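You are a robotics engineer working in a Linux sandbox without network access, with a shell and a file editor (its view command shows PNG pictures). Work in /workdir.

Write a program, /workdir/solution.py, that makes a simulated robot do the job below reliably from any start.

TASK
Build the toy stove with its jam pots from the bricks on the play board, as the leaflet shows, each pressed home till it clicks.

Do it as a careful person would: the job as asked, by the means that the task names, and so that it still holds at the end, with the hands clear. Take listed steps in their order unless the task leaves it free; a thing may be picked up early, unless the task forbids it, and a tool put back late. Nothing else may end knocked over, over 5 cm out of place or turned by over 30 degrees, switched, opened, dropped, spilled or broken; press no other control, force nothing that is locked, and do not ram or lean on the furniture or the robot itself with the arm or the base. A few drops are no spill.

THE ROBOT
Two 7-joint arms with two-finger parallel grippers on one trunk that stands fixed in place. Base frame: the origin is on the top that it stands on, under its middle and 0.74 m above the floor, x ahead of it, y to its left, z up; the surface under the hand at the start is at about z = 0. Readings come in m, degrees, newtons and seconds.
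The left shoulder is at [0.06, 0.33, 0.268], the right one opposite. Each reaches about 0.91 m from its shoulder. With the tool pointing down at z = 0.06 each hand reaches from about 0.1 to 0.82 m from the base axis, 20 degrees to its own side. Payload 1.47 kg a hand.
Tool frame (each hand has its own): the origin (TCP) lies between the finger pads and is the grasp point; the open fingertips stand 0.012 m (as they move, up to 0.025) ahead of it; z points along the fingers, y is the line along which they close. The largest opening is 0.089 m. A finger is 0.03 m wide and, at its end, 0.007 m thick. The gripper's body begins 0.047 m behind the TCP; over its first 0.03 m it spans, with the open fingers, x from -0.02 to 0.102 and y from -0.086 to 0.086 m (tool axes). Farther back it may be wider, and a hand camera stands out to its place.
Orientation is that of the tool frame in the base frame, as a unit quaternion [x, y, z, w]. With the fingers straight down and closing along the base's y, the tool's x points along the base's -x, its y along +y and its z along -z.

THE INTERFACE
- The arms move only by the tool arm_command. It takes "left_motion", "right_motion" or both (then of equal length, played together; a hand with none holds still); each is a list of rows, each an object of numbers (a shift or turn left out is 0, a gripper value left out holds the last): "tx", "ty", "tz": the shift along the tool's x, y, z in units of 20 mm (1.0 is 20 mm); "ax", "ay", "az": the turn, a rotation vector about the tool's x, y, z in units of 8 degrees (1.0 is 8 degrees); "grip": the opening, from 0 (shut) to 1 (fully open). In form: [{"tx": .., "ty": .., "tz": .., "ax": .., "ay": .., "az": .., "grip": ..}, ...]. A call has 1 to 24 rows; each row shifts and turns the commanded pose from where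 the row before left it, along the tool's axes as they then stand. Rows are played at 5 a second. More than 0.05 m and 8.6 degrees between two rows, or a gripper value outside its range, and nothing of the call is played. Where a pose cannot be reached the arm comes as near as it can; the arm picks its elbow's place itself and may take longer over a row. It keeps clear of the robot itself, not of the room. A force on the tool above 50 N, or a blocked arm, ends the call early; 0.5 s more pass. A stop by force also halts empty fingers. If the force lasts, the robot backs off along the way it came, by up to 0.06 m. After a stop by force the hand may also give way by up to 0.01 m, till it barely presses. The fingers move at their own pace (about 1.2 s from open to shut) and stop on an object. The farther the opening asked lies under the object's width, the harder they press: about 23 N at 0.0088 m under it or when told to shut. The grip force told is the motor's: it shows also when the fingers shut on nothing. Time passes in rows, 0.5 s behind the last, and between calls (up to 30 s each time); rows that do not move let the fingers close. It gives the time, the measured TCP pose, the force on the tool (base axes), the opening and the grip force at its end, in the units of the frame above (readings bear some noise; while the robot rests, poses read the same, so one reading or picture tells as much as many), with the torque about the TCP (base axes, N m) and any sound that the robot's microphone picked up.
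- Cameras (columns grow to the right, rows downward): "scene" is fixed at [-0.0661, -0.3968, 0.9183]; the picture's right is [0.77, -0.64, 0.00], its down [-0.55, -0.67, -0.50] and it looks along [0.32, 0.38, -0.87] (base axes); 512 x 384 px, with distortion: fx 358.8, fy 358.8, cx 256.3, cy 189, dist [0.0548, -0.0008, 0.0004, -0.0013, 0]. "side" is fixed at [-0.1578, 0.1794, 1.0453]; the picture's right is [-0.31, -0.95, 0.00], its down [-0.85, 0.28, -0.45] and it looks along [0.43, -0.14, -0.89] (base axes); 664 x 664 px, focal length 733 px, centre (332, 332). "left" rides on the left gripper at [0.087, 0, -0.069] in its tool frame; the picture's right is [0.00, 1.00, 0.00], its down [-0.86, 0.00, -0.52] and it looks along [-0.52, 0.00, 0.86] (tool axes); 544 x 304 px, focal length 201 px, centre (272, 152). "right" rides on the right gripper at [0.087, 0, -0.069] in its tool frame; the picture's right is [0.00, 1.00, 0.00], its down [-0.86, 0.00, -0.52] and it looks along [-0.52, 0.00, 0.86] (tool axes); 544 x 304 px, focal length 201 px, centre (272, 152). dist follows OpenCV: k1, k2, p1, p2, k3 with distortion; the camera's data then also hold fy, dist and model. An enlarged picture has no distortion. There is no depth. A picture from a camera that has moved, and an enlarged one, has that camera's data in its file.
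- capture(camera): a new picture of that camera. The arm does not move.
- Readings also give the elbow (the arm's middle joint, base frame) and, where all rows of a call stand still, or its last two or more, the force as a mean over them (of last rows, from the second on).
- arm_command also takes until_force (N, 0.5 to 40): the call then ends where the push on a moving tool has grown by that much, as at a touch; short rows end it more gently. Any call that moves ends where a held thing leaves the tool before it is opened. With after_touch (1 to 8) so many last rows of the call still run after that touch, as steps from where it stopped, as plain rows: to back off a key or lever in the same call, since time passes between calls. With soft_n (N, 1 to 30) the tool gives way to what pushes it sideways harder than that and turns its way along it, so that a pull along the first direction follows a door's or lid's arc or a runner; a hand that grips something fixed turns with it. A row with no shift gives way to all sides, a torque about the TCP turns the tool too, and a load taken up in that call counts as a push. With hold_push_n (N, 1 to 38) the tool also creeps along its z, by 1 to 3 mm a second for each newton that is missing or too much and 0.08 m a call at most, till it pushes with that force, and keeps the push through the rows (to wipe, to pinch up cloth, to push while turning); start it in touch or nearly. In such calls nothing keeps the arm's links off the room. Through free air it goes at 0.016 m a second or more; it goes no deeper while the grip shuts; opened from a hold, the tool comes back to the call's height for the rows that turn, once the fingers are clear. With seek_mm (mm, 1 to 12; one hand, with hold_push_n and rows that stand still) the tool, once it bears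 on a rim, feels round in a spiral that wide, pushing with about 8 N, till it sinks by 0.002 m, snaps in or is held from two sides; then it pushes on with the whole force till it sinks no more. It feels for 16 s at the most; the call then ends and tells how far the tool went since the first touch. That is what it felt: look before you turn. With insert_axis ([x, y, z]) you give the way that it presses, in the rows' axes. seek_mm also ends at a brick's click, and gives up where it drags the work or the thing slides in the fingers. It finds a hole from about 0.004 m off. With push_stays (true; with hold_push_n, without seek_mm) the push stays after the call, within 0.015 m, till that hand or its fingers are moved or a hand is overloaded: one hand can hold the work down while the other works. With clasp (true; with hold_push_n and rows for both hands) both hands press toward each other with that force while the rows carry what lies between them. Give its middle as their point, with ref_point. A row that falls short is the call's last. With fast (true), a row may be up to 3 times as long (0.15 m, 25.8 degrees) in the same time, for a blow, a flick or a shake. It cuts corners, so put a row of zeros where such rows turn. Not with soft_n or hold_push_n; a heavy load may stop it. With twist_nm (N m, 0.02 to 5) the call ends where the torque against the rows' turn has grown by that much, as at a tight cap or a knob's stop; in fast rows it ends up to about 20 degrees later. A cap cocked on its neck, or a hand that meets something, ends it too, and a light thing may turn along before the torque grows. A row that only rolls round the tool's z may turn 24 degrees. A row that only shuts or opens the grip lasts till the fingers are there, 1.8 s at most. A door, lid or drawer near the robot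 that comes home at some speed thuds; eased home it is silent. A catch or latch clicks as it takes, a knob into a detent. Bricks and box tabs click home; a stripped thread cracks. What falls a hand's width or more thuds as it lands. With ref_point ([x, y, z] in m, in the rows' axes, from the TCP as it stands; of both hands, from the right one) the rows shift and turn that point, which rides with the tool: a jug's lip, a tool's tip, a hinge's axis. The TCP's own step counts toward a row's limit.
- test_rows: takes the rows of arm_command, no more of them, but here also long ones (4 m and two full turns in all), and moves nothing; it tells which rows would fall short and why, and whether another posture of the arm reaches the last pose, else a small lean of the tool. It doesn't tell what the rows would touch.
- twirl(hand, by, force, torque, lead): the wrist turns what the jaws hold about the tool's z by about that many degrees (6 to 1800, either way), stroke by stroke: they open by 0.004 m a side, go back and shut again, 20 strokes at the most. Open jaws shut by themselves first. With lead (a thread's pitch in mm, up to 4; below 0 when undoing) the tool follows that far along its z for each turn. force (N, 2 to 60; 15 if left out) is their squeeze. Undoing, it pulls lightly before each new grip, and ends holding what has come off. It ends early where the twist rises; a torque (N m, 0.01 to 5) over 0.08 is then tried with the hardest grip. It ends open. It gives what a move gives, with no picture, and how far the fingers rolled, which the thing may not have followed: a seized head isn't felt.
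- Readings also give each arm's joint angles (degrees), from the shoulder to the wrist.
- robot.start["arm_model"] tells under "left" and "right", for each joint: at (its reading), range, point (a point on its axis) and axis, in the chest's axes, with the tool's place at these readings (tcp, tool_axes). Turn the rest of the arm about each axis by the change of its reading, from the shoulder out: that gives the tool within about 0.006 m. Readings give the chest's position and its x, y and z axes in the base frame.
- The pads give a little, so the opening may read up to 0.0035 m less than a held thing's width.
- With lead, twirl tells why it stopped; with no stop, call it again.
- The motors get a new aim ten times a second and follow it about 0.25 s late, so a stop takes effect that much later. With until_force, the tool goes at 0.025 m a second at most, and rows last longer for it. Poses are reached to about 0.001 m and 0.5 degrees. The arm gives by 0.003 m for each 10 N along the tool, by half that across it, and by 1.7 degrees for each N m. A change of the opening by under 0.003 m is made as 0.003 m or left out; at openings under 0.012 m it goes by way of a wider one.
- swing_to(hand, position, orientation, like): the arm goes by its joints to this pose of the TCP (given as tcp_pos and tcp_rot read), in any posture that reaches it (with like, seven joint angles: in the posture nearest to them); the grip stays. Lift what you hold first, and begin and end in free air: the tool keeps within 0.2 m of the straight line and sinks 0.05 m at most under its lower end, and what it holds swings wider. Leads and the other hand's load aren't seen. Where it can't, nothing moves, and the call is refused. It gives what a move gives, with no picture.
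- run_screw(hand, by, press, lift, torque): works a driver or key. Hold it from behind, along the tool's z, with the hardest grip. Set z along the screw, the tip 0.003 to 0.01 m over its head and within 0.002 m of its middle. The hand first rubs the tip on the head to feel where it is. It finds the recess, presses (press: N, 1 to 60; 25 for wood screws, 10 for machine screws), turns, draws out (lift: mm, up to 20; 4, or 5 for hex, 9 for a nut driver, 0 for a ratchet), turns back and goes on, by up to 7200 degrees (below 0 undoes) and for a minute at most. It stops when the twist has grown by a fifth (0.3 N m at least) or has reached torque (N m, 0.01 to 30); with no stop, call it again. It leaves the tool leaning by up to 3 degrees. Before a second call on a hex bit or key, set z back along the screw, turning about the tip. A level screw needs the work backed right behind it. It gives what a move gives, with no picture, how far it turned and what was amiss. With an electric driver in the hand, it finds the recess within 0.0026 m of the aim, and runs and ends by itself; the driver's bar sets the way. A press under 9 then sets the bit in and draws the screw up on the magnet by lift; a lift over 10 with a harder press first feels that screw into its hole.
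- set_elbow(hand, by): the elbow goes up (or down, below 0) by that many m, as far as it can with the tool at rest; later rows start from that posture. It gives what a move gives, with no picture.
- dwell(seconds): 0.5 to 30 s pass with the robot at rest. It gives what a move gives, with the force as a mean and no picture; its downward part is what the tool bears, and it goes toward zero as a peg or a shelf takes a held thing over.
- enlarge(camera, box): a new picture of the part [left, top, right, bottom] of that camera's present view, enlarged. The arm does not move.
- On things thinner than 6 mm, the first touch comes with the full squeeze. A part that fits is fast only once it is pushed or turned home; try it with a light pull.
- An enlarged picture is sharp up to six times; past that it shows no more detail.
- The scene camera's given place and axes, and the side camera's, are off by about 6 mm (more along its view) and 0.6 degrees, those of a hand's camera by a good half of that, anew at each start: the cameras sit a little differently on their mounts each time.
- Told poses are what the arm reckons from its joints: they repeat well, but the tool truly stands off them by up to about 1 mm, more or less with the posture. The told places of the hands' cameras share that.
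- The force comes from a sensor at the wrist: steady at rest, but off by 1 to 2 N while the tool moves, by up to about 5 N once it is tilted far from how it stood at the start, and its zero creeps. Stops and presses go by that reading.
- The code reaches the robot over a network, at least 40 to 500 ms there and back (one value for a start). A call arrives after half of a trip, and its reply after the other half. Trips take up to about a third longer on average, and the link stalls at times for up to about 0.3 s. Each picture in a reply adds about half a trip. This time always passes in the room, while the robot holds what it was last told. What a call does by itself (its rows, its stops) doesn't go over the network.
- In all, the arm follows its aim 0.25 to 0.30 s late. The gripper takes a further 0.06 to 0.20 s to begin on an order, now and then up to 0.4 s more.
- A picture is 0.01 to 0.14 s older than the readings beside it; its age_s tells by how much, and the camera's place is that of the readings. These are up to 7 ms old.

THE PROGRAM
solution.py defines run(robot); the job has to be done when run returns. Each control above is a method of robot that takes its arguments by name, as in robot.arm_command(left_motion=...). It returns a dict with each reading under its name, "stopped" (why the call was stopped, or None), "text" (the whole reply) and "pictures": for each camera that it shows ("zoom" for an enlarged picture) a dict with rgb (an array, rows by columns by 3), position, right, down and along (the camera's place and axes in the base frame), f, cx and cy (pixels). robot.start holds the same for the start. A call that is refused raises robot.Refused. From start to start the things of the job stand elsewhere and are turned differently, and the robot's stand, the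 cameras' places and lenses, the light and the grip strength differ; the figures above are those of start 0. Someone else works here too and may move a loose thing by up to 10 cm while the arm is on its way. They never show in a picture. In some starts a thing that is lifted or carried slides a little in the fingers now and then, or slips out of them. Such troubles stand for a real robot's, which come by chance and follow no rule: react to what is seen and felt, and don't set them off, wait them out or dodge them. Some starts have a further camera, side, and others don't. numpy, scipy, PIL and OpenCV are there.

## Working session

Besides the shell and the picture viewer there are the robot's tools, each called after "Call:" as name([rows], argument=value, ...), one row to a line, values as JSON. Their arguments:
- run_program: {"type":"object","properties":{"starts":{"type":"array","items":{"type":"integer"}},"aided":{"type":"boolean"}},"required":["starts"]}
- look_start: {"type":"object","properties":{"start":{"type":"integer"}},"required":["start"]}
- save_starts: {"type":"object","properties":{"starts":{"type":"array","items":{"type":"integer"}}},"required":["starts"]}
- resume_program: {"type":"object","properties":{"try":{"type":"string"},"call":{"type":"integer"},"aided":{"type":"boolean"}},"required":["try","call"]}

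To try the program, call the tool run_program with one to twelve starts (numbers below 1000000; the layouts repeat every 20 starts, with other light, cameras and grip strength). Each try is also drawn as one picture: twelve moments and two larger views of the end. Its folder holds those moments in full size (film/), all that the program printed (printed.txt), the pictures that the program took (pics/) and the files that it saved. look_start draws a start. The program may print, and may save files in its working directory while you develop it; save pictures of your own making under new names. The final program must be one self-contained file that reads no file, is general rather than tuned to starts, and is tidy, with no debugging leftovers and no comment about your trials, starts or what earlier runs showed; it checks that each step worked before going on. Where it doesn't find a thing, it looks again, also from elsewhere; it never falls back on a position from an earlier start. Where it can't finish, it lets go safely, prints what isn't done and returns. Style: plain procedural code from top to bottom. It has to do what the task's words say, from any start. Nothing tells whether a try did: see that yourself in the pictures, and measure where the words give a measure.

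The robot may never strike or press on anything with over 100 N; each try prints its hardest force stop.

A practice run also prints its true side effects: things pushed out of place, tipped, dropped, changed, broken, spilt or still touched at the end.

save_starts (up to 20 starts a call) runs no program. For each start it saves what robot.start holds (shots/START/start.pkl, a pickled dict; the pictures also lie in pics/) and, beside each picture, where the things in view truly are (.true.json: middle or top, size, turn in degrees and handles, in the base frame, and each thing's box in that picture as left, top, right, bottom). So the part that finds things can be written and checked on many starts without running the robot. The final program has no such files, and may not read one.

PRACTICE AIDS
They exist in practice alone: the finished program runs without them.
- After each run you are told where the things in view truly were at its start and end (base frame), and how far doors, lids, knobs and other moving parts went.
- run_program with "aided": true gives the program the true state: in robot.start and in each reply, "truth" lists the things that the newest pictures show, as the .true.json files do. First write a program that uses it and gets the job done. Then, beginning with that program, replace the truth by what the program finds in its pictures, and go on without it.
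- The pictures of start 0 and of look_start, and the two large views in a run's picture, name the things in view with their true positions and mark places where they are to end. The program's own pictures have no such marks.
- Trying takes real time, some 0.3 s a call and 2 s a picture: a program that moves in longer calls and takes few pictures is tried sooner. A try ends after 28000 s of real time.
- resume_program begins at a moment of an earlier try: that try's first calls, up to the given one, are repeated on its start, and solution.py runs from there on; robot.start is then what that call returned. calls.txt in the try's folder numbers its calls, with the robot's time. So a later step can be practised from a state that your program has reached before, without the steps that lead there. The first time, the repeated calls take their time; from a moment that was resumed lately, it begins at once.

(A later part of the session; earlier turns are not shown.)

```bash
cd /workdir && cat src/a_model.py src/b_fit.py
```

```text
"""Build the toy stove with its jam pots from the loose bricks around the play board."""
from functools import lru_cache
from itertools import product

import cv2
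import numpy as np
from scipy import ndimage
from scipy.optimize import least_squares
from scipy.spatial.transform import Rotation

# ---------------------------------------------------------------- the bricks and the leaflet

PITCH, TALL, FLAT = 0.016, 0.0192, 0.0064
STUD_R, HOLE_R, STUD_H, PLAY, SEAM = 0.00464, 0.0029, 0.00425, 0.00025, 0.0004
WALL, TUBE_R, PIN_R = 0.0024, (0.0048, 0.0065), (0.003,)
BOARD = 0.006

# shape: studs along its x, studs along its y, height of the body, round or not
SHAPES = {
    "base plate": (8, 6, FLAT, False),
    "2x3 brick": (3, 2, TALL, False),
    "3x3 plate": (3, 3, FLAT, False),
    "1x6 brick": (6, 1, TALL, False),
    "1x2 brick": (2, 1, TALL, False),
    "round brick": (2, 2, TALL, True),
    "round plate": (2, 2, FLAT, True),
    "small round brick": (1, 1, TALL, True),
}

# The leaflet's steps: colour, shape, first column from the left, first row from the front,
# height above the base plate's top, and the turn of the brick's long side against the plate's.
HOB = 2 * TALL + FLAT
STEPS = (
    ("black", "2x3 brick", 3, 1, 0, 90),
    ("white", "2x3 brick", 1, 1, 0, 90),
    ("white", "2x3 brick", 5, 1, 0, 90),
    ("orange", "2x3 brick", 3, 1, TALL, 90),
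    ("white", "2x3 brick", 1, 1, TALL, 90),
    ("white", "2x3 brick", 5, 1, TALL, 90),
    ("grey", "3x3 plate", 1, 1, 2 * TALL, 0),
    ("grey", "3x3 plate", 4, 1, 2 * TALL, 0),
    ("white", "1x6 brick", 1, 3, HOB, 0),
    ("purple", "round brick", 1, 1, HOB, 0),
    ("blue", "round brick", 5, 1, HOB, 0),
    ("red", "round plate", 1, 1, HOB + TALL, 0),
    ("blue", "round brick", 5, 1, HOB + TALL, 0),
    ("yellow", "1x2 brick", 3, 3, HOB + TALL, 0),
    ("black", "round plate", 5, 1, HOB + 2 * TALL, 0),
    ("red", "small round brick", 7, 0, 0, 0),
)

# ---------------------------------------------------------------- poses, as 4 x 4 matrices


def pose(position=(0, 0, 0), turn=(0, 0, 0)):
    """The pose with this position and this rotation vector (radians)."""
    T = np.eye(4)
    T[:3, :3] = cv2.Rodrigues(np.array(turn, float))[0]
    T[:3, 3] = position
    return T


def spin(axis, degrees):
    return pose(turn=np.eye(3)["xyz".index(axis)] * np.radians(degrees))


def above(T, height):
    return pose((0, 0, height)) @ T


def inverse(T):
    out = np.eye(4)
    out[:3, :3] = T[:3, :3].T
    out[:3, 3] = -T[:3, :3].T @ T[:3, 3]
    return out


def apply(T, points):
    return np.asarray(points) @ T[:3, :3].T + T[:3, 3]


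def turn_of(T):
    return Rotation.from_matrix(T[:3, :3]).as_rotvec()


def norm(v):
    return np.linalg.norm(v, axis=-1)


def wrap(degrees, period=360):
    return (degrees + period / 2) % period - period / 2


def heading(v):
    return np.degrees(np.arctan2(v[1], v[0]))


def tilt_of(T):
    return np.degrees(np.arccos(np.clip(T[2, 2], -1, 1)))


# ---------------------------------------------------------------- edge models
# A solid is (pose of its middle, half sizes, round or not). A brick's origin is the middle of its foot.


def half_size(shape):
    nx, ny, height, _ = SHAPES[shape]
    return np.array([nx * PITCH / 2 - PLAY, ny * PITCH / 2 - PLAY, height / 2])


def seat_of(step):
    """Where a step's brick belongs, in the base plate's axes."""
    _, shape, column, row, height, turn = step
    wide, deep = SHAPES[shape][1::-1] if turn else SHAPES[shape][:2]
    return pose(((column + wide / 2 - 4) * PITCH, (row + deep / 2 - 3) * PITCH, FLAT + height)) @ spin("z", turn)


def symmetry(shape):
    """The least turn, in degrees, that leaves a brick as it was."""
    nx, ny = SHAPES[shape][:2]
    return 180 if nx != ny else 90 if nx > 1 else 15


def middle_of(shape, T):
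    return apply(T, (0, 0, SHAPES[shape][2] / 2))


def stud_places(shape):
    nx, ny, height, _ = SHAPES[shape]
    return [np.array([(i - (nx - 1) / 2) * PITCH, (j - (ny - 1) / 2) * PITCH, height])
            for i in range(nx) for j in range(ny)]


def body_solid(shape, T):
    half = half_size(shape)
    return T @ pose((0, 0, half[2])), half, SHAPES[shape][3]


def solids_of(shape, T):
    stud = np.array([STUD_R, STUD_R, STUD_H / 2])
    return [body_solid(shape, T)] + [(T @ pose(p + (0, 0, STUD_H / 2)), stud, True) for p in stud_places(shape)]


def in_boxes(points, solids):
    """Which points lie within the box round any of these solids."""
    return np.any([(np.abs(apply(inverse(T), points)) < half).all(1) for T, half, _ in solids], 0)


def line_samples(a, b, step):
    a, b = np.array(a, float), np.array(b, float)
    count = max(2, int(norm(b - a) / step))
    points = a + (b - a) * ((np.arange(count) + 0.5) / count)[:, None]
    return np.hstack([points, np.tile((b - a) / norm(b - a), (count, 1))])


def circle_samples(centre, radius, step):
    count = max(12, 4 * int(np.pi * radius / step / 2))
    angle = (np.arange(count) + 0.5) * 2 * np.pi / count
    c, s, zero = np.cos(angle), np.sin(angle), np.zeros(count)
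    return np.hstack([np.asarray(centre) + radius * np.stack([c, s, zero], 1), np.stack([-s, c, zero], 1)])


def edges_of(shape, eye, step):
    """Rows of (point, direction) on a brick's edges as seen from eye, all in the brick's axes."""
    a, b, _ = half_size(shape)
    nx, ny, height, is_round = SHAPES[shape]
    foot = SEAM if eye[2] > 0 else 0

    def corners(inset, z):
        return [(x * (a - inset), y * (b - inset), z) for x, y in ((1, 1), (-1, 1), (-1, -1), (1, -1))]

    def ring(inset, z):
        if is_round:
            return [circle_samples((0, 0, z), a - inset, step)]
        return [line_samples(p, q, step) for p, q in zip(corners(inset, z), np.roll(corners(inset, z), 1, 0))]

    rows, uprights = ring(0, height) + ring(0, foot), corners(0, foot)
    if is_round:
        angles = np.arctan2(eye[1], eye[0]) + np.array([-1, 1]) * np.arccos(a / max(norm(eye[:2]), a))
        uprights = [(a * np.cos(angle), a * np.sin(angle), foot) for angle in angles if norm(eye[:2]) > 1.05 * a]
    rows += [line_samples(p, (*p[:2], height), step) for p in uprights]
    for p in stud_places(shape):
        top = p + (0, 0, STUD_H)
        rows += [circle_samples(top, STUD_R, step), circle_samples(top, HOLE_R, step), circle_samples(p, STUD_R, step)]
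    if eye[2] < 0:
        rows += ring(WALL, 0)
        for i, j in product(range(nx - 1), range(max(ny - 1, 1))):
            centre = ((i + 1 - nx / 2) * PITCH, (j + 1 - ny / 2) * PITCH * (ny > 1), 0)
            rows += [circle_samples(centre, radius, step) for radius in (TUBE_R if ny > 1 else PIN_R)]
    return np.vstack(rows)


def hidden(points, eye, solids, skin=0.00015):
    """Which points cannot be seen from eye."""
    out = np.zeros(len(points), bool)
    for T, half, is_round in solids:
        start = (points - T[:3, 3]) @ T[:3, :3]
        way = (eye - points) @ T[:3, :3] + 1e-12
        half = half - skin
        t1, t2 = (-half - start) / way, (half - start) / way
        enter, leave = np.minimum(t1, t2), np.maximum(t1, t2)
        if is_round:
            a = way[:, 0] ** 2 + way[:, 1] ** 2
            b = start[:, 0] * way[:, 0] + start[:, 1] * way[:, 1]
            root = np.sqrt(np.maximum(b * b - a * (start[:, 0] ** 2 + start[:, 1] ** 2 - half[0] ** 2), 0))
            enter[:, 0], leave[:, 0] = (-b - root) / a, (-b + root) / a
        out |= np.maximum(enter.max(1), 0) < np.minimum(leave.min(1), 1)
    return out


def visible_edges(parts, T, eye, blockers, step):
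    """The edge samples, in the model's axes, that show when a model of (shape, pose) parts stands at T."""
    eye = apply(inverse(T), eye)
    rows, solids = [], [(inverse(T) @ B, half, is_round) for B, half, is_round in blockers]
    for shape, P in parts:
        own = edges_of(shape, apply(inverse(P), eye), step)
        rows.append(np.hstack([apply(P, own[:, :3]), own[:, 3:] @ P[:3, :3].T]))
        solids += solids_of(shape, P)
    rows = np.vstack(rows)
    for solid in sorted(solids, key=lambda solid: -solid[1].prod()):
        rows = rows[~hidden(rows[:, :3], eye, [solid])]
    return rows


# ---------------------------------------------------------------- fitting models to pictures


def camera_pose(picture):
    T = np.eye(4)
    T[:3, :3] = Rotation.from_matrix(np.array([picture[k] for k in ("right", "down", "along")]).T).as_matrix()
    T[:3, 3] = picture["position"]
    return T


def gradients(image):
    smooth = cv2.GaussianBlur(image, (0, 0), 0.9)
    return cv2.Scharr(smooth, cv2.CV_32F, 1, 0) / 32, cv2.Scharr(smooth, cv2.CV_32F, 0, 1) / 32


def make_view(picture, correction=np.eye(4)):
    """A picture with its camera's corrected pose, its field of edge directions, its gradients in linear light
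    (which place an edge truly) and its tone: warmth, greenness and light."""
    told = camera_pose(picture)
    rgb = np.asarray(picture["rgb"], np.float32)
    gx, gy = gradients(np.sqrt(rgb + 6))
    xx, yy, xy = (gx * gx).sum(2), (gy * gy).sum(2), (gx * gy).sum(2)
    grain = float(np.sqrt(np.percentile(xx + yy, 35))) + 0.004
    scale = (xx + yy) * 0.5 + 0.5 * cv2.GaussianBlur(xx + yy, (0, 0), 2.0) + (2.5 * grain) ** 2
    red, green, blue = np.log(cv2.GaussianBlur(rgb, (0, 0), 1.2) + 4).transpose(2, 0, 1)
    return {"T": told @ correction, "told": told, "f": picture["f"], "size": np.array(rgb.shape[1::-1]),
            "centre": np.array([picture["cx"], picture["cy"]]) - 0.5,
            "rgb": rgb,  #D
            "field": np.dstack([(xx - yy) / scale, 2 * xy / scale]), "gradients": gradients(((rgb + 6) / 100) ** 2.2),
            "clearness": (xx + yy) / (xx + yy + (3 * grain) ** 2), "strength": (xx + yy) ** 0.25,
            "tone": np.dstack([red - blue, green - (red + blue) / 2, green])}


def project(view, points):
    q = apply(inverse(view["T"]), points)
    return view["f"] * q[..., :2] / np.maximum(q[..., 2:], 1e-3) + view["centre"]


def in_picture(view, pixels, border=0):
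    return ((pixels > border) & (pixels < view["size"] - 1 - border)).all(-1)


def on_level(view, pixels, z):
    """Where the rays through these pixels come down to height z."""
    flat = (np.asarray(pixels, float) - view["centre"]) / view["f"]
    rays = np.concatenate([flat, np.ones(flat.shape[:-1] + (1,))], -1) @ view["T"][:3, :3].T
    return view["T"][:3, 3] + rays * (z - view["T"][2, 3]) / np.minimum(rays[..., 2:], -1e-3)


def pixel_size(view, point):
    return max(apply(inverse(view["T"]), point)[2], 0.04) / view["f"]


def sample(image, pixels):
    pixels = np.asarray(pixels, np.float32)
    return cv2.remap(image, pixels[..., 0], pixels[..., 1], cv2.INTER_LINEAR, borderMode=cv2.BORDER_CONSTANT)


def project_edges(view, rows, T):
    """Pixels of the edge samples and the edges' normals in the picture."""
    pixels = project(view, apply(T, rows[:, :3]))
    along = project(view, apply(T, rows[:, :3] + 1e-4 * rows[:, 3:6])) - pixels
    along /= norm(along)[:, None] + 1e-12
    return pixels, np.stack([-along[:, 1], along[:, 0]], 1)


def slide_search(view, rows, T, reach):
    """The best match of the edges when shifted by up to reach (m) across the view: its score and pose."""
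    if len(rows) < 8:
        return 0.0, T
    pixels, normals = project_edges(view, rows, T)
    middle = apply(T, rows[:, :3].mean(0))
    size = pixel_size(view, middle)
    keep = in_picture(view, pixels, -reach / size)
    if keep.sum() < 8:
        return 0.0, T
    cells, (nx, ny) = np.round(pixels[keep]).astype(int), normals[keep].T
    low, span = cells.min(0), int(reach / size) + 1
    width, height = cells.max(0) - low + 1
    template = np.zeros((height, width, 2), np.float32)
    np.add.at(template, (cells[:, 1] - low[1], cells[:, 0] - low[0]), np.stack([nx * nx - ny * ny, 2 * nx * ny], 1))
    shift = np.array([[1, 0, span - low[0]], [0, 1, span - low[1]]], float)
    window = cv2.warpAffine(view["field"], shift, (width + 2 * span, height + 2 * span), flags=cv2.INTER_NEAREST)
    scores = cv2.GaussianBlur(cv2.matchTemplate(window, template, cv2.TM_CCORR), (0, 0), max(0.7, 0.0003 / size))
    _, best, _, place = cv2.minMaxLoc(scores)
    moved = on_level(view, project(view, middle) + np.array(place) - span, middle[2])
    return best / keep.sum(), pose(moved - middle) @ T


def edge_offsets(view, pixels, normals, reach):
    """How far along its normal the picture's edge lies from each sample, and how clear that edge is (0 to 1)."""
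    steps = np.arange(-np.ceil(2 * reach) - 1, np.ceil(2 * reach) + 2) / 2
    spots = pixels[:, None] + steps[None, :, None] * normals[:, None]
    gx, gy = (sample(gradient, spots) for gradient in view["gradients"])
    nx, ny = normals[:, None, :1], normals[:, None, 1:]
    across, along = norm(gx * nx + gy * ny), norm(gy * nx - gx * ny)
    before, here, after = across[:, :-2], across[:, 1:-1], across[:, 2:]
    peaks = (here >= before) & (here > after) & (here > 1.5 * along[:, 1:-1])
    merit = peaks * sample(view["strength"], spots[:, 1:-1]) * np.exp(-(steps[1:-1] / reach) ** 2)
    pick = np.arange(len(pixels)), merit.argmax(1)
    bend = np.minimum(before[pick] - 2 * here[pick] + after[pick], -1e-12)
    offsets = steps[1:-1][pick[1]] + np.clip(0.25 * (before[pick] - after[pick]) / bend, -0.5, 0.5)
    clear = sample(view["clearness"], spots[:, 1:-1])[pick]
    return offsets, clear * peaks[pick] * in_picture(view, pixels, 3)


def refine(views, parts, T, blockers=(), prior=None, reach=0.0012):
    """Fit a model's pose to the edges in the views. prior is (pose, spread of shift and turn in the model's axes).
    Gives the pose and the share of the model's edges that the pictures bear out."""
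    anchor, spread = prior or (T, (0.02, 0.02, 0.02, 0.5, 0.5, 0.5))
    stiff = 1 / np.array(spread) ** 2
    for stage in (1.0, 0.6, 0.35):
        models = []
        for view in views:
            size = pixel_size(view, T[:3, 3])
            step = float(np.clip(3 * size, 0.0008, 0.002))
            models.append((view, visible_edges(parts, T, view["T"][:3, 3], blockers, step), size))
        for _ in range(4):
            off = inverse(T) @ anchor
            A, b = np.diag(stiff), stiff * np.concatenate([off[:3, 3], turn_of(off)])
            good, count = 0.0, 1e-9
            for view, rows, size in models:
                if len(rows) == 0:
                    continue
                window = max(stage * reach / size, 1.5)
                pixels, normals = project_edges(view, rows, T)
                offsets, clear = edge_offsets(view, pixels, normals, window)
                M = inverse(view["T"]) @ T
                q = apply(M, rows[:, :3])
                pull = np.column_stack([normals, -(normals * q[:, :2]).sum(1) / q[:, 2]]) * view["f"] / q[:, 2:]
                pull = pull @ M[:3, :3]
                J = np.hstack([pull, np.cross(rows[:, :3], pull)])
                weight = clear / (1 + (2.5 * offsets / window) ** 2) * (size / 0.0006) ** 2
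                A += J.T @ (weight[:, None] * J)
                b += J.T @ (weight * offsets)
                good += (clear * (np.abs(offsets) < max(1.0, 0.0004 / size))).sum()
                count += in_picture(view, pixels, 3).sum()
            change = np.linalg.solve(A, b)
            T = T @ pose(change[:3], change[3:])
    return T, good / count
```

```bash
cd /workdir && cat src/c_room.py src/d_arm.py
```

```text
# ---------------------------------------------------------------- the gripper and the room round it

HANDS = {"left": 1, "right": -1}
OPENING = 0.0889
FINGER = ((0.0, 0.018, 0.007), (0.018, 0.039, 0.0115), (0.039, 0.053, 0.017), (0.053, 0.08, 0.041))
FINGER_HALF = 0.015
HOUSING = (((-0.021, 0, -0.08), (0.0315, 0.05, -0.045)), ((-0.045, 0, -0.295), (0.045, 0.045, -0.077)),
           ((-0.06, 0, -0.13), (-0.035, 0.025, -0.078)), ((0.04, 0, -0.13), (0.112, 0.02, -0.074)),
           ((0.072, 0, -0.08), (0.101, 0.02, -0.062)))
LEAFLET_LEAN = 0.3
CELL = 0.004
CORNER = np.array([-0.05, -0.9])
CELLS = CORNER + CELL * np.dstack(np.mgrid[:225, :470])


def tip_reach(width):
    """How far the fingertips stand ahead of the TCP at this opening."""
    return np.sqrt(0.055 ** 2 - (width / 2 - 0.009) ** 2) - 0.03


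def gripper_boxes(closed, opened):
    """Low and high corners, in the tool's axes, of what the gripper's +y half sweeps between two openings."""
    tip = tip_reach(closed)
    fingers = [((-FINGER_HALF, closed / 2, tip - end), (FINGER_HALF, opened / 2 + thick, tip - begin))
               for begin, end, thick in FINGER]
    return np.array(fingers + list(HOUSING))


def finger_solids(tool, width):
    boxes = gripper_boxes(width, width)[:len(FINGER)]
    return [(tool @ pose((low + high) / 2 * (1, side, 1)), (high - low) / 2 + 0.0006, False)
            for low, high in boxes for side in (1, -1)]


@lru_cache
def surface_points(shape):
    """Points all over a brick, 2 to 3 mm apart."""
    points = []
    for T, half, is_round in solids_of(shape, np.eye(4)):
        lattice = np.stack(np.meshgrid(*[np.linspace(-1, 1, int(2 * h / 0.0028) + 2) for h in half]), -1).reshape(-1, 3)
        lattice = lattice[np.abs(lattice).max(1) == 1]
        if is_round:
            lattice[:, :2] /= np.maximum(norm(lattice[:, :2]), 1)[:, None]
        points.append(apply(T, lattice * half))
    return np.vstack(points)


def built_parts(job):
    return [(shape, job["plate"] @ seat) for shape, seat in job["model"]]


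def model_top(job):
    return max(T[2, 3] + SHAPES[shape][2] for shape, T in built_parts(job)) + STUD_H


def over_plate(job, places):
    return (np.abs((places - job["plate"][:2, 3]) @ job["plate"][:2, :2]) < half_size("base plate")[:2]).all(-1)


def model_solids(job):
    return [body_solid(shape, T) for shape, T in built_parts(job)]


def share_hidden(job, shape, T, eye):
    """How much of a brick the model hides from eye."""
    return hidden(apply(T, visible_edges([(shape, np.eye(4))], T, eye, (), 0.003)[:, :3]), eye, model_solids(job)).mean()


def all_parts(job, skip=()):
    return built_parts(job) + [(brick["shape"], brick["T"]) for brick in job["loose"]
                               if not any(brick is other for other in skip)]


def obstacle_points(job, near, skip=()):
    """Points on the model and on the loose bricks near a place."""
    return np.vstack([np.zeros((0, 3))] + [apply(T, surface_points(shape)) for shape, T in all_parts(job, skip)
                                           if norm(T[:2, 3] - near[:2]) < 0.2])


def cell_value(grid, points):
    index = np.round((np.asarray(points)[..., :2] - CORNER) / CELL).astype(int)
    return grid[np.clip(index[..., 0], 0, grid.shape[0] - 1), np.clip(index[..., 1], 0, grid.shape[1] - 1)]


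def gap_to_points(tool, boxes, points):
    x, y, z = tool[:3, :3].T @ (points - tool[:3, 3]).T
    y, gap = np.abs(y), 0.02
    for low, high in boxes:
        near = (z > low[2] - gap) & (z < high[2] + gap) & (y > low[1] - gap) & (y < high[1] + gap)
        local = np.column_stack([x[near], y[near], z[near]])
        gap = norm(np.maximum(np.maximum(low - local, local - high), 0)).min(initial=gap)
    return gap


def points_on(tool, boxes, layers):
    shares = np.stack(np.meshgrid((0, 0.5, 1), (0, 0.5, 1), np.linspace(0, 1, layers)), -1).reshape(-1, 3)
    points = (boxes[:, None, 0] + shares * (boxes[:, None, 1] - boxes[:, None, 0])).reshape(-1, 3)
    return apply(tool, np.vstack([points, points * (1, -1, 1)]))


def lowest_of(tool, boxes):
    return points_on(tool, boxes, 2)[:, 2].min()


def gap_to_tall_things(job, tool, boxes):
    """What stands behind the board is the leaflet, which leans back."""
    points = points_on(tool, boxes, 5)
    points[:, 0] -= LEAFLET_LEAN * points[:, 2] * (points[:, 0] > job["centre"][0] + 0.15)
    return cell_value(job["room"], points).min()


def gap_to_floor(job, tool, boxes):
    points = points_on(tool, boxes[:1], 2)
    return (points[:, 2] - cell_value(job["floor"], points)).min()


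def robot_solids(job, extra):
    """The arms' feet and the camera post."""
    discs = [(job["shoulder"][hand], 0.06) for hand in HANDS] + [((0, 0), 0.05), ((0.045, 0), 0.025)]
    return [(pose((*centre, 0.14)), np.array([radius + extra, radius + extra, 0.15]), True) for centre, radius in discs]


def disc(radius):
    size = 2 * int(round(radius)) + 1
    return cv2.getStructuringElement(cv2.MORPH_ELLIPSE, (size, size))


def footprints(job):
    """The cells under the model and under the loose bricks."""
    mask = np.zeros(CELLS.shape[:2], np.uint8)
    for shape, T in all_parts(job):
        outline = np.int32(np.round((apply(T, surface_points(shape))[:, :2] - CORNER) / CELL))[:, ::-1]
        cv2.fillConvexPoly(mask, cv2.convexHull(np.ascontiguousarray(outline)), 1)
    return mask > 0


def update_room(job):
    """Work out the floor's height, the distance to the nearest tall thing and how far the table goes on beside each
    shoulder from all that was seen so far. Each cell is judged by the views that look down on it most steeply.
    Things at the sides may have a rim that overhangs."""
    labels, count = ndimage.label(cv2.morphologyEx(np.uint8(job["board"]), cv2.MORPH_OPEN, disc(2)))
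    board = np.zeros(labels.shape, np.uint8)
    if count:
        largest = labels == 1 + np.bincount(labels.ravel())[1:].argmax()
        cv2.fillConvexPoly(board, cv2.convexHull(cv2.findNonZero(np.uint8(largest))), 1)
    job["floor"] = BOARD * cv2.dilate(board, disc(1))
    covered = np.uint8((job["slant of bare"] > job["slant of seen"] + 0.25) & ~footprints(job) & (board == 0))
    core = cv2.morphologyEx(covered, cv2.MORPH_OPEN, disc(0.034 / CELL))
    tall = (cv2.dilate(core, disc(0.016 / CELL)) & cv2.morphologyEx(covered, cv2.MORPH_OPEN, disc(0.01 / CELL))) > 0
    tall = cv2.dilate(np.uint8(tall), np.ones((1, 9), np.uint8)) > 0
    for T, half, _ in robot_solids(job, 0):
        tall |= norm(CELLS - T[:2, 3]) < half[0]
    job["room"] = ndimage.distance_transform_edt(~tall) * CELL
    table = CELLS[0, (job["slant of bare"] < np.inf).sum(0) > 30, 1]
    job["side room"] = {hand: (side * (table - job["shoulder"][hand][1])).max(initial=0.2) for hand, side in HANDS.items()}


# ---------------------------------------------------------------- moving the arms

UPPER_ARM, FOREARM, WRIST_OFFSET, WRIST = 0.298, 0.351, 0.076, 0.247
ELBOW_BULK = 0.135
INNER = 0.245
SPARE = 0.015
LOOKOUT = 0.25
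PARKED = 0.34
ROW_KEYS = ("tx", "ty", "tz", "ax", "ay", "az")


def tool_pose(job, hand):
    return pose(job["read"][hand + "_tcp_pos"], Rotation.from_quat(job["read"][hand + "_tcp_rot"]).as_rotvec())


def width_of(job, hand):
    return job["read"][hand + "_gripper_width"]


def downward(position, yaw, lean=(0, 0, 0)):
    """The tool pointing down, its camera looking along the heading yaw, then leant by a rotation vector."""
    return pose(position, lean) @ spin("z", yaw) @ spin("y", 180)


def yaw_and_lean(tool):
    axis = np.cross((0, 0, -1), tool[:3, 2])
    lean = axis * np.arccos(np.clip(-tool[2, 2], -1, 1)) / (norm(axis) + 1e-12)
    return heading(-(pose(turn=-lean) @ tool)[:3, 0]), lean


def wrist_offset(job, hand, tool):
    return (tool[:3, 3] - WRIST * tool[:3, 2])[:2] - job["shoulder"][hand]


def wrist_roll(job, hand, tool):
    """About where the last joint stands for this pose: from 0 at one of its stops to 360 at the other."""
    return (yaw_and_lean(tool)[0] - heading(wrist_offset(job, hand, tool))) % 360


def wrist_and_elbow(job, hand, tool):
    """Where the wrist's middle and, at its highest, the elbow stand from the shoulder."""
    axis = tool[:3, 2]
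    wrist = tool[:3, 3] - WRIST * axis - (*job["shoulder"][hand], job["shoulder height"])
    inward = (0, 0, UPPER_ARM) - wrist
    inward -= (inward @ axis) * axis
    wrist += WRIST_OFFSET * inward / (norm(inward) + 1e-9)
    span = norm(wrist)
    bend = np.arccos(np.clip((UPPER_ARM ** 2 + span ** 2 - FOREARM ** 2) / (2 * UPPER_ARM * span), -1, 1))
    rise = np.arcsin(wrist[2] / span) + bend
    return wrist, UPPER_ARM * np.array([*(np.cos(rise) * wrist[:2] / norm(wrist[:2])), np.sin(rise)])


def elbow_room(job, hand, tool, lag=20):
    """How far the elbow stays from the table's end, where a wall may stand, if it lags by so many degrees."""
    elbow = wrist_and_elbow(job, hand, tool)[1]
    angle = max(abs(wrap(heading(elbow) - 90 * HANDS[hand])) - lag, 0)
    return job["side room"][hand] - ELBOW_BULK - norm(elbow[:2]) * np.cos(np.radians(angle))


def strain(job, hand, tool, spare=0):
    """How awkward a pose is for the arm; infinite where it is out of reach or something is in the arm's way."""
    shoulder, offset = job["shoulder"][hand], wrist_offset(job, hand, tool)
    radius, roll = norm(offset), abs(wrist_roll(job, hand, tool) - 180)
    from_post = norm(shoulder + offset * np.clip(-shoulder @ offset / (radius ** 2 + 1e-9), 0, 1))
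    if not 0.195 + spare <= radius <= 0.76 or roll > 158 or from_post < 0.105:
        return np.inf
    if norm(wrist_and_elbow(job, hand, tool)[0]) < 0.14 + spare or elbow_room(job, hand, raised(tool, 0.15)) < spare:
        return np.inf
    return 40 * max(0.25 - radius, 0) + 3 * max(radius - 0.42, 0) + max(roll - 115, 0) / 25 + 30 * max(0.16 - from_post, 0)


def row_between(a, b):
    step = inverse(a) @ b
    return dict(zip(ROW_KEYS, [*map(float, step[:3, 3] / 0.02), *map(float, np.degrees(turn_of(step)) / 8)]))


def subdivide(poses, step, degrees=8.3):
    """The same way in steps no longer than these."""
    out = [poses[0]]
    for a, b in zip(poses, poses[1:]):
        shift, turn = b[:3, 3] - a[:3, 3], turn_of(inverse(a) @ b)
        count = int(max(norm(shift) / step, np.degrees(norm(turn)) / degrees)) + 1
        out += [pose(shift * k / count) @ a @ pose(turn=turn * k / count) for k in range(1, count + 1)]
    return out


def listen(job, reply):
    """Keep count of the bricks that are home: each clicks as it goes home, and pops if it comes loose again."""
    for line in reply["text"].splitlines():
        if line.startswith("heard:"):
            job["clicks"] += line.count("click") - line.count("pop")
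            if "left_tcp_pos" not in reply or "pictures" in reply and "zoom" in reply["pictures"]: log(job, "heard elsewhere", line)  #D
    return reply


def command(job, hand, rows, **options):
    job["read"] = listen(job, job["robot"].arm_command(**{hand + "_motion": rows}, **options))
    trace(job, hand, len(rows), options)  #D
    return job["read"]["stopped"] is None


def move(job, hand, poses, step=0.048, width=None, **options):
    """Take the tool through these poses and let it settle; false if something stopped it."""
    poses = subdivide([tool_pose(job, hand)] + poses, step)
    rows = [row_between(a, b) for a, b in zip(poses, poses[1:])] + [{}]
    if width is not None:
        rows[0]["grip"] = min(width / OPENING, 1.0)
    return all(command(job, hand, rows[k:k + 24], **options) for k in range(0, len(rows), 24))


def set_width(job, hand, width):
    command(job, hand, [{"grip": min(width / OPENING, 1.0)}])


def arrived(job, hand, goal):
    off = inverse(goal) @ tool_pose(job, hand)
    return norm(off[:3, 3]) < 0.008 and norm(turn_of(off)) < np.radians(4)


def reachable(job, hand, poses):
    poses = [tool_pose(job, hand)] + poses
    rows = [row_between(a, b) for a, b in zip(poses, poses[1:])]
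    try:
        text = listen(job, job["robot"].test_rows(**{hand + "_motion": rows}))["text"]
    except job["robot"].Refused:
        return False
    if "fall short" in text: log(job, "  test_rows:", re.sub(r"(, \d+)+", "..", text)[:200])  #D
    return "fall short" not in text


def pushed_out(job, hand, position):
    """The position moved away from the shoulder till there is room for the hand and the elbow."""
    offset = position[:2] - job["shoulder"][hand]
    for radius in max(INNER, norm(offset)) + np.arange(20) * 0.01:
        position = np.array([*(job["shoulder"][hand] + offset * radius / norm(offset)), position[2]])
        if radius > 0.4 or elbow_room(job, hand, downward(position, 0)) > 0.005:
            return position


def crossing(job, hand, start, goal):
    """Poses from start to goal that keep off the shoulder and never roll the wrist past its stops."""
    joint = 180 + job["roll sense"][hand] * job["read"][hand + "_joint angles"][6]
    rolls = joint + wrap(wrist_roll(job, hand, start) - joint), wrist_roll(job, hand, goal)
    leans = yaw_and_lean(start)[1], yaw_and_lean(goal)[1]
    count = int(max(norm(goal[:3, 3] - start[:3, 3]) / 0.07, abs(rolls[1] - rolls[0]) / 32,
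                    norm(leans[1] - leans[0]) / 0.3)) + 1
    poses = []
    for share in np.arange(1, count) / count:
        position = pushed_out(job, hand, start[:3, 3] + share * (goal[:3, 3] - start[:3, 3]))
        lean = leans[0] + share * (leans[1] - leans[0])
        bearing = heading(wrist_offset(job, hand, downward(position, 0, lean)))
        poses.append(downward(position, bearing + rolls[0] + share * (rolls[1] - rolls[0]), lean))
    return poses + [goal]


def other_hand(hand):
    return "left" if hand == "right" else "right"


def gap_to_other_arm(job, hand, tool):
    other = other_hand(hand)
    wrist, palm = apply(tool_pose(job, other), [(0, 0, -WRIST), (0, 0, -0.07)])
    shoulder, elbow = np.array([*job["shoulder"][other], job["shoulder height"]]), np.array(job["read"][other + "_elbow"])
    points, gaps = points_on(tool, gripper_boxes(OPENING, OPENING), 5), []
    for a, b, radius in ((shoulder, elbow, 0.07), (elbow, wrist, 0.065), (wrist, palm, 0.1)):
        share = np.clip((points - a) @ (b - a) / norm(b - a) ** 2, 0, 1)
        gaps.append(norm(points - a - share[:, None] * (b - a)).min() - radius)
    return min(gaps)


def clear_of_other_arm(job, hand, poses):
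    gaps = [gap_to_other_arm(job, hand, tool) for tool in subdivide(poses, 0.03, 20)]
    if min(gaps) < 0.04: log(job, "  other arm gap %.0f" % (1000 * min(gaps)))  #D
    return min(gaps) > min(0.015, gaps[0] - 0.005)


def lift_elbow(job, hand):
    """Left to itself, the elbow swings out and down as the arm moves about."""
    highest = wrist_and_elbow(job, hand, tool_pose(job, hand))[1] + (*job["shoulder"][hand], job["shoulder height"])
    log(job, "    elbow", np.round(job["read"][hand + "_elbow"], 3), "off %.3f" % norm(highest - job["read"][hand + "_elbow"]), "room %.3f" % (job["side room"][hand] + 0.33 - 0.115 - HANDS[hand] * job["read"][hand + "_elbow"][1]))  #D
    if norm(highest - job["read"][hand + "_elbow"]) > 0.04:
        job["read"] = listen(job, job["robot"].set_elbow(hand=hand, by=0.2))
        log(job, "    lifted", np.round(job["read"][hand + "_elbow"], 3), "off %.3f" % norm(highest - job["read"][hand + "_elbow"]), np.round(job["read"][hand + "_joint angles"]))  #D


def follow(job, hand, way, width):
    """Go along a way through the open air: pose by pose where the elbow could swing into something."""
    begin = 0
    for end in range(1, len(way) + 1):
        if end == len(way) or elbow_room(job, hand, way[end], 90) < 0.05:
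            if not move(job, hand, way[begin:end], width=width):
                return False
            lift_elbow(job, hand)
            begin = end
    return arrived(job, hand, way[-1])


def sweep(job, hand, goal, width=None):
    """Go to a pose in the open air above the board."""
    start = tool_pose(job, hand)
    poses = crossing(job, hand, start, goal)
    return clear_of_other_arm(job, hand, [start] + poses) and reachable(job, hand, poses) and follow(job, hand, poses, width)


def raised(tool, height):
    """The pose drawn back along the tool, or straight up if it leans far, till it is that high."""
    way = -tool[:3, 2] if tool[2, 2] < -0.9 else np.array([0, 0, 1]) - 0.5 * tool[:3, 2]
    return pose(way / way[2] * max(height - tool[2, 3], 0)) @ tool


def in_the_open(job, hand, tool):
    """The nearest pose at which the hand can turn freely."""
    radius = norm(CELLS - job["shoulder"][hand])
    cells = CELLS[(job["room"] > 0.125) & (radius > INNER) & (radius < 0.7) & (job["slant of seen"] < 1.3)]
    shift = cells[norm(cells - tool[:2, 3]).argmin()] - tool[:2, 3] if len(cells) else np.zeros(2)
    return pose((*shift, 0)) @ tool if norm(shift) > CELL else tool


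def way_is_clear(job, hand, poses, boxes, load):
    """Whether the arm, the gripper and its load (a hold, or None) touch nothing on this way."""
    if min(elbow_room(job, hand, tool) for tool in poses) < min(elbow_room(job, hand, poses[0]), 0) - 0.015:
        return False
    if not clear_of_other_arm(job, hand, poses):
        return False
    poses = subdivide(poses, 0.015, 10)
    allowed = min(0.012, *(gap_to_tall_things(job, poses[k], boxes) - CELL for k in (0, -1)))
    if any(gap_to_tall_things(job, tool, boxes) < allowed for tool in poses):
        return False
    bricks = np.vstack([apply(T, surface_points(shape)) for shape, T in all_parts(job)])[::5]
    if load:
        points = apply(load["H"], surface_points(load["shape"]))
        reach = np.abs(points[:, 1]).max()
        boxes = np.vstack([boxes, [[(points[:, 0].min(), 0, points[:, 2].min()),
                                    (points[:, 0].max(), reach, points[:, 2].max())]]])
    allowed = min(0.012, *(gap_to_points(poses[k], boxes, bricks) - 0.001 for k in (0, -1)))
    return all(gap_to_points(tool, boxes, bricks) >= allowed for tool in poses)


def plan_way(job, hand, goal, width, load=None, beyond=()):
    """A clear way that the arm can go: up, out into the open, across, in and down. None if there is none.
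    The poses beyond the goal must be within reach, too."""
    start, boxes = tool_pose(job, hand), gripper_boxes(min(width, width_of(job, hand)), max(width, width_of(job, hand)))
    tests = 0
    for height in np.linspace(max(0.09, model_top(job) + 0.045), 0.22, 4):
        up, over = raised(start, height), raised(goal, height)
        out, back = in_the_open(job, hand, up), in_the_open(job, hand, over)
        choices = [[up] + crossing(job, hand, up, over), [up, out] + crossing(job, hand, out, back) + [over]]
        for way in choices:
            way = way + [goal]
            way = [b for a, b in zip([start] + way, way) if not np.allclose(a, b, atol=1e-5)] or [goal]
            if tests < 3 and way_is_clear(job, hand, [start] + way, boxes, load):
                tests += 1
                if reachable(job, hand, way + list(beyond)):
                    return way
    return None


def travel(job, hand, goal, width=None, load=None, beyond=()):
    way = plan_way(job, hand, goal, width or width_of(job, hand), load, beyond)
    if way is None: log(job, "  no way to", fmt(goal))  #D
    return way is not None and follow(job, hand, way, width)


def parking_pose(job, hand, y):
    position = pushed_out(job, hand, np.array([0.3, y, LOOKOUT]))
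    return downward(position, heading(position[:2] - job["shoulder"][hand]) + 180)


def park(job, hand):
    goal = job["parking"].get(hand)
    if goal is not None and norm(goal[:3, 3] - tool_pose(job, hand)[:3, 3]) > 0.04:
        travel(job, hand, goal)


def take_turn(job, hand):
    """Get the other hand out of this one's way."""
    park(job, other_hand(hand))
    job["busy"] = hand
```

```bash
cd /workdir && cat src/e_look.py
```

```text
# ---------------------------------------------------------------- looking

UNSURE_HEIGHTS = np.arange(-5, 6) * 0.003


def look(job, hand, point=None, span=None):
    """A view from a hand's camera: all of it, or enlarged to a height of span (m) round a point."""
    if point is None:
        picture = listen(job, job["robot"].capture(camera=hand))["pictures"][hand]
    else:
        lens = dict(job["lens"][hand], T=tool_pose(job, hand) @ job["mount"][hand] @ job["correction"][hand])
        half = lens["size"] / 2 * np.clip(span / pixel_size(lens, point) / lens["size"][1], 1 / 6, 1)
        middle = np.clip(project(lens, point), half, lens["size"] - half)
        box = [float(v) for v in (*(middle - half), *(middle + half))]
        picture = listen(job, job["robot"].enlarge(camera=hand, box=box))["pictures"]["zoom"]
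    view = make_view(picture, job["correction"][hand])
    view["fingers"] = finger_solids(tool_pose(job, hand), width_of(job, hand))
    view["hand"] = hand
    keep(job, view)  #D
    return view


def pixel_grid(view):
    return np.dstack(np.meshgrid(*map(np.arange, view["size"])))


def silhouette(view, solids):
    mask = np.zeros(view["size"][::-1], np.uint8)
    angles = np.arange(24) * np.pi / 12
    for T, half, is_round in solids:
        ring = np.column_stack([np.cos(angles), np.sin(angles)]) if is_round else [(1, 1), (1, -1), (-1, 1), (-1, -1)]
        points = apply(T, np.array([(x, y, z) for x, y in ring for z in (-1, 1)]) * half)
        if (apply(inverse(view["T"]), points)[:, 2] > 0.005).all():
            cv2.fillConvexPoly(mask, cv2.convexHull(np.int32(np.round(project(view, points)))), 1)
    return mask


def learn_tones(job, view):
    """The board's tone, from round the base plate, and the table's, for this camera."""
    places = on_level(view, pixel_grid(view), BOARD)
    outside = (np.abs(apply(inverse(job["plate"]), places)[..., :2]) - half_size("base plate")[:2]).max(-1)
    board = np.median(view["tone"][(outside > 0.015) & (outside < 0.07) & (places[..., 0] > job["plate"][0, 3])], 0)
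    warm = (view["tone"][..., 0] > board[0] + 0.5) & (view["tone"][..., 2] > board[2] - 0.7) & (outside < 0.35)
    job["tones"][view["hand"]] = board, np.median(view["tone"][warm], 0) if warm.any() else board + (0.7, 0.03, 0)


def bare_ground(job, view):
    """The pixels that show the board, and those that show the board or the table."""
    board, table = job["tones"][view["hand"]]
    warmth, greenness, light = (view["tone"] - board).transpose(2, 0, 1)
    warmth = warmth / (table[0] - board[0])
    plain = (np.abs(greenness - np.clip(warmth, 0, 1) * (table[1] - board[1])) < 0.075) & (light > -1.15)
    on_board, on_table = plain & (np.abs(warmth) < 0.2), plain & (warmth > 0.72) & (warmth < 1.4)
    seam = cv2.dilate(np.uint8(on_board), disc(3)) & cv2.dilate(np.uint8(on_table), disc(3))
    return on_board, cv2.medianBlur(np.uint8(on_board | on_table | (plain & (seam > 0))), 3) > 0


def search(view, parts, guesses, reach, blockers=()):
    """The poses that the guesses slide to, with their weight of evidence, the best first."""
    found = []
    for T in guesses:
        rows = visible_edges(parts, T, view["T"][:3, 3], blockers, 0.0012)
        score, T = slide_search(view, rows, T, reach)
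        found.append(((score - 0.2) * np.sqrt(len(rows)), T))
    return sorted(found, key=lambda entry: -entry[0])


def outline_error(job, view, T, blockers):
    """The share of the base plate's area by which its green disagrees with this pose, glare aside."""
    inside = silhouette(view, [body_solid("base plate", T)])
    covered = silhouette(view, [body_solid(shape, T @ seat) for shape, seat in job["model"][1:]] + list(blockers))
    near = silhouette(view, [(T, half_size("base plate") + (0.03, 0.03, 0), False)])
    margin = disc(0.004 / pixel_size(view, T[:3, 3]))
    counted = (near > 0) & (cv2.dilate(covered, margin) == 0)
    within, beyond = counted & (cv2.erode(inside, margin) > 0), counted & (cv2.dilate(inside, margin) == 0)
    if not within.any() or not beyond.any():
        return 1.0
    warmth, greenness, light = (view["tone"] - np.percentile(view["tone"][beyond], 35, axis=0)).transpose(2, 0, 1)
    pale = (greenness < 0.03) & (light < np.percentile(light[beyond], 80) + 0.05)
    return (pale[within].sum() + ((greenness > 0.2) & (warmth < 0.7))[beyond].sum()) / within.sum()


def nearer_and_farther(view, T, heights):
    """The pose moved along the line of sight by each of these heights."""
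    way = view["T"][:3, 3] - T[:3, 3]
    return [pose(way / way[2] * height) @ T for height in heights]


def fit_plate(job, view, guess, reach, turns=(0,), heights=(0,), blockers=()):
    """The pose of the base plate, with all that is built on it, near a guess; None if it isn't there.
    The studs give the grid, and the outline helps to tell which of its places is the right one."""
    model, blockers = job["model"], view["fingers"] + list(blockers)
    T = search(view, model, [guess @ spin("z", turn) for turn in turns], reach, blockers)[0][1]
    T = search(view, model, nearer_and_farther(view, T, heights), 0.006, blockers)[0][1]
    places, fits = [T], []
    if outline_error(job, view, T, blockers) > 0.03:
        quarter = -90 * np.sign(wrap(heading(T[:3, 0]) - heading(guess[:3, 0])))
        others = [T @ pose((i * PITCH, j * PITCH, 0)) @ spin("z", turn) for turn in sorted({0, quarter}, key=abs)
                  for i in (0, -1, 1, -2, 2) for j in (0, -1, 1, -2, 2)][1:]
        places += sorted(others, key=lambda place: outline_error(job, view, place, blockers))[:2]
    for T in places:
        if len(turns) > 1 or norm(T[:3, 3] - guess[:3, 3]) > 0.003:
            T = search(view, model, [T @ spin("z", turn) for turn in (-3, -1.5, 0, 1.5, 3)], 0.005, blockers)[0][1]
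        T, quality = refine([view], model, T, blockers, (T, (0.01, 0.01, 0.004, 0.02, 0.02, 0.1)))
        error, unmoved = outline_error(job, view, T, blockers), norm(T[:3, 3] - guess[:3, 3]) < 0.004
        fits.append((quality - error + 0.05 * unmoved, error < 0.15 or (unmoved and len(turns) == 1), T))
        log(job, "  plate", fmt(T), "q %.2f outline %.3f" % (quality, error))  #D
    merit, in_outline, T = max(fits, key=lambda fit: fit[0])
    return T if merit > 0.48 and in_outline else None


def spot_plate(job, hand):
    """Look for the base plate anywhere in this hand's view."""
    wide = look(job, hand)
    greenness = wide["tone"][..., 1]
    mask = np.uint8(greenness > np.median(greenness) + 0.11) & (1 - silhouette(wide, wide["fingers"]))
    labels, count = ndimage.label(cv2.dilate(cv2.morphologyEx(mask, cv2.MORPH_OPEN, disc(1)), disc(3)))
    patches = []
    for label in range(1, count + 1):
        pixels = np.argwhere((labels == label) & (mask > 0))[:, ::-1]
        middle, sides, _ = cv2.minAreaRect(np.float32(on_level(wide, pixels, BOARD + FLAT)[:, :2]))
        patches.append((abs(max(sides) - 8 * PITCH) + abs(min(sides) - 6 * PITCH), middle))
    for misfit, middle in sorted(patches)[:3]:
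        if misfit < 0.09 and norm(middle) < 0.7:
            guess = pose((*middle, BOARD)) @ spin("z", heading(job["plate"][:3, 0]))
            view = look(job, hand, guess[:3, 3] + (0, 0, 0.02), 0.2)
            T = fit_plate(job, view, guess, 0.035, range(-45, 46, 3), UNSURE_HEIGHTS, held_solids(job, hand))
            if T is not None:
                job["plate"] = level_pose(T, BOARD)
                if hand not in job["tones"]:
                    learn_tones(job, wide)
                    map_view(job, wide)
                    update_room(job)
                return True
    return False


def held_solids(job, hand):
    hold = job["held"].get(hand)
    return solids_of(hold["shape"], tool_pose(job, hand) @ hold["H"]) if hold else []


def find_plate(job, hand):
    """Bring the base plate's pose up to date. It is loose: if it has been moved, look for it from higher up."""
    view = look(job, hand, job["plate"][:3, 3] + (0, 0, 0.02), 0.16)
    T = fit_plate(job, view, job["plate"], 0.012, blockers=held_solids(job, hand))
    if T is not None:
        job["plate"] = level_pose(T, BOARD)
        return True
    for shift, roll in ((0, 180), (0.04, 100), (0.04, 260), (0.12, 180)):
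        place = pushed_out(job, hand, np.array([*job["plate"][:2, 3] + (shift, 0), LOOKOUT]))
        tool = downward(place, heading(place[:2] - job["shoulder"][hand]) + roll)
        if travel(job, hand, tool, load=job["held"].get(hand)) and spot_plate(job, hand):
            return True
    return False


def level_pose(T, z):
    return pose((*T[:2, 3], z)) @ spin("z", heading(T[:3, 0]))


def calibrate(job, hand):
    """Find how the hand's camera really sits, from views of the base plate at several turns of the wrist."""
    sightings, plate = [], job["plate"]
    bearing = heading(plate[:2, 3] - job["shoulder"][hand])
    rolls = (290, 220, 140, 70) if wrist_roll(job, hand, tool_pose(job, hand)) > 180 else (70, 140, 220, 290)
    for roll, height in zip(rolls, (0.17, 0.12, 0.12, 0.17)):
        position = (downward((*plate[:2, 3], height), bearing + roll) @ pose((-0.02, 0, 0)))[:3, 3]
        if sweep(job, hand, downward(pushed_out(job, hand, position), bearing + roll)):
            view = look(job, hand, plate[:3, 3], 0.16)
            T = fit_plate(job, view, plate, 0.015, heights=UNSURE_HEIGHTS)
            if T is not None:
                sightings.append((view["told"], inverse(view["T"]) @ T))
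    corners = half_size("base plate") * [(1, 1, 2), (1, -1, 2), (-1, 1, 2), (-1, -1, 2)]

    def errors(x):
        truth = apply(pose((x[6], x[7], 0)) @ plate @ spin("z", x[8]), corners)
        misses = [apply(told @ pose(x[:3], x[3:6]) @ seen, corners) - truth for told, seen in sightings]
        return np.concatenate([np.ravel(misses), 0.05 * x[:3], 0.03 * x[3:6]])

    if len(sightings) < 3:
        return False
    x = least_squares(errors, np.zeros(9), x_scale=[0.001] * 3 + [0.01] * 3 + [0.001, 0.001, 1]).x
    log(job, "calibration", hand, fmt(pose(x[:3], x[3:6])), "worst %.2f" % (1000 * np.abs(errors(x)[:-6]).max()))  #D
    if np.abs(errors(x)[:-6]).max() > 0.002:
        return False
    job["correction"][hand] = pose(x[:3], x[3:6])
    job["plate"] = pose((x[6], x[7], 0)) @ plate @ spin("z", x[8])
    return True


def map_view(job, view):
    """Enter what a whole view shows of the table into the map. Gives the pixels that show bare ground, the cells in
    sight and those of them that are bare."""
    eye, (on_board, bare) = view["T"][:3, 3], bare_ground(job, view)
    labels, _ = ndimage.label(bare)
    bare &= np.bincount(labels.ravel())[labels] > 600
    points = np.dstack([CELLS, np.full(CELLS.shape[:2], BOARD / 2)])
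    pixels, slant = project(view, points), norm(CELLS - eye[:2]) / eye[2]
    seen = in_picture(view, pixels, 1) & (slant < 2.2)
    seen &= sample(cv2.dilate(silhouette(view, view["fingers"]), disc(5)), pixels) == 0
    seen[seen] = ~hidden(points[seen], eye, robot_solids(job, 0.006))
    job["slant of seen"] = np.where(seen, np.minimum(job["slant of seen"], slant), job["slant of seen"])
    free = seen & (sample(np.float32(bare), pixels) > 0.5)
    job["slant of bare"] = np.where(free, np.minimum(job["slant of bare"], slant), job["slant of bare"])
    job["board"] |= seen & (slant < 1.2) & (sample(np.float32(on_board & bare), pixels) > 0.5)
    return bare, seen, free
```

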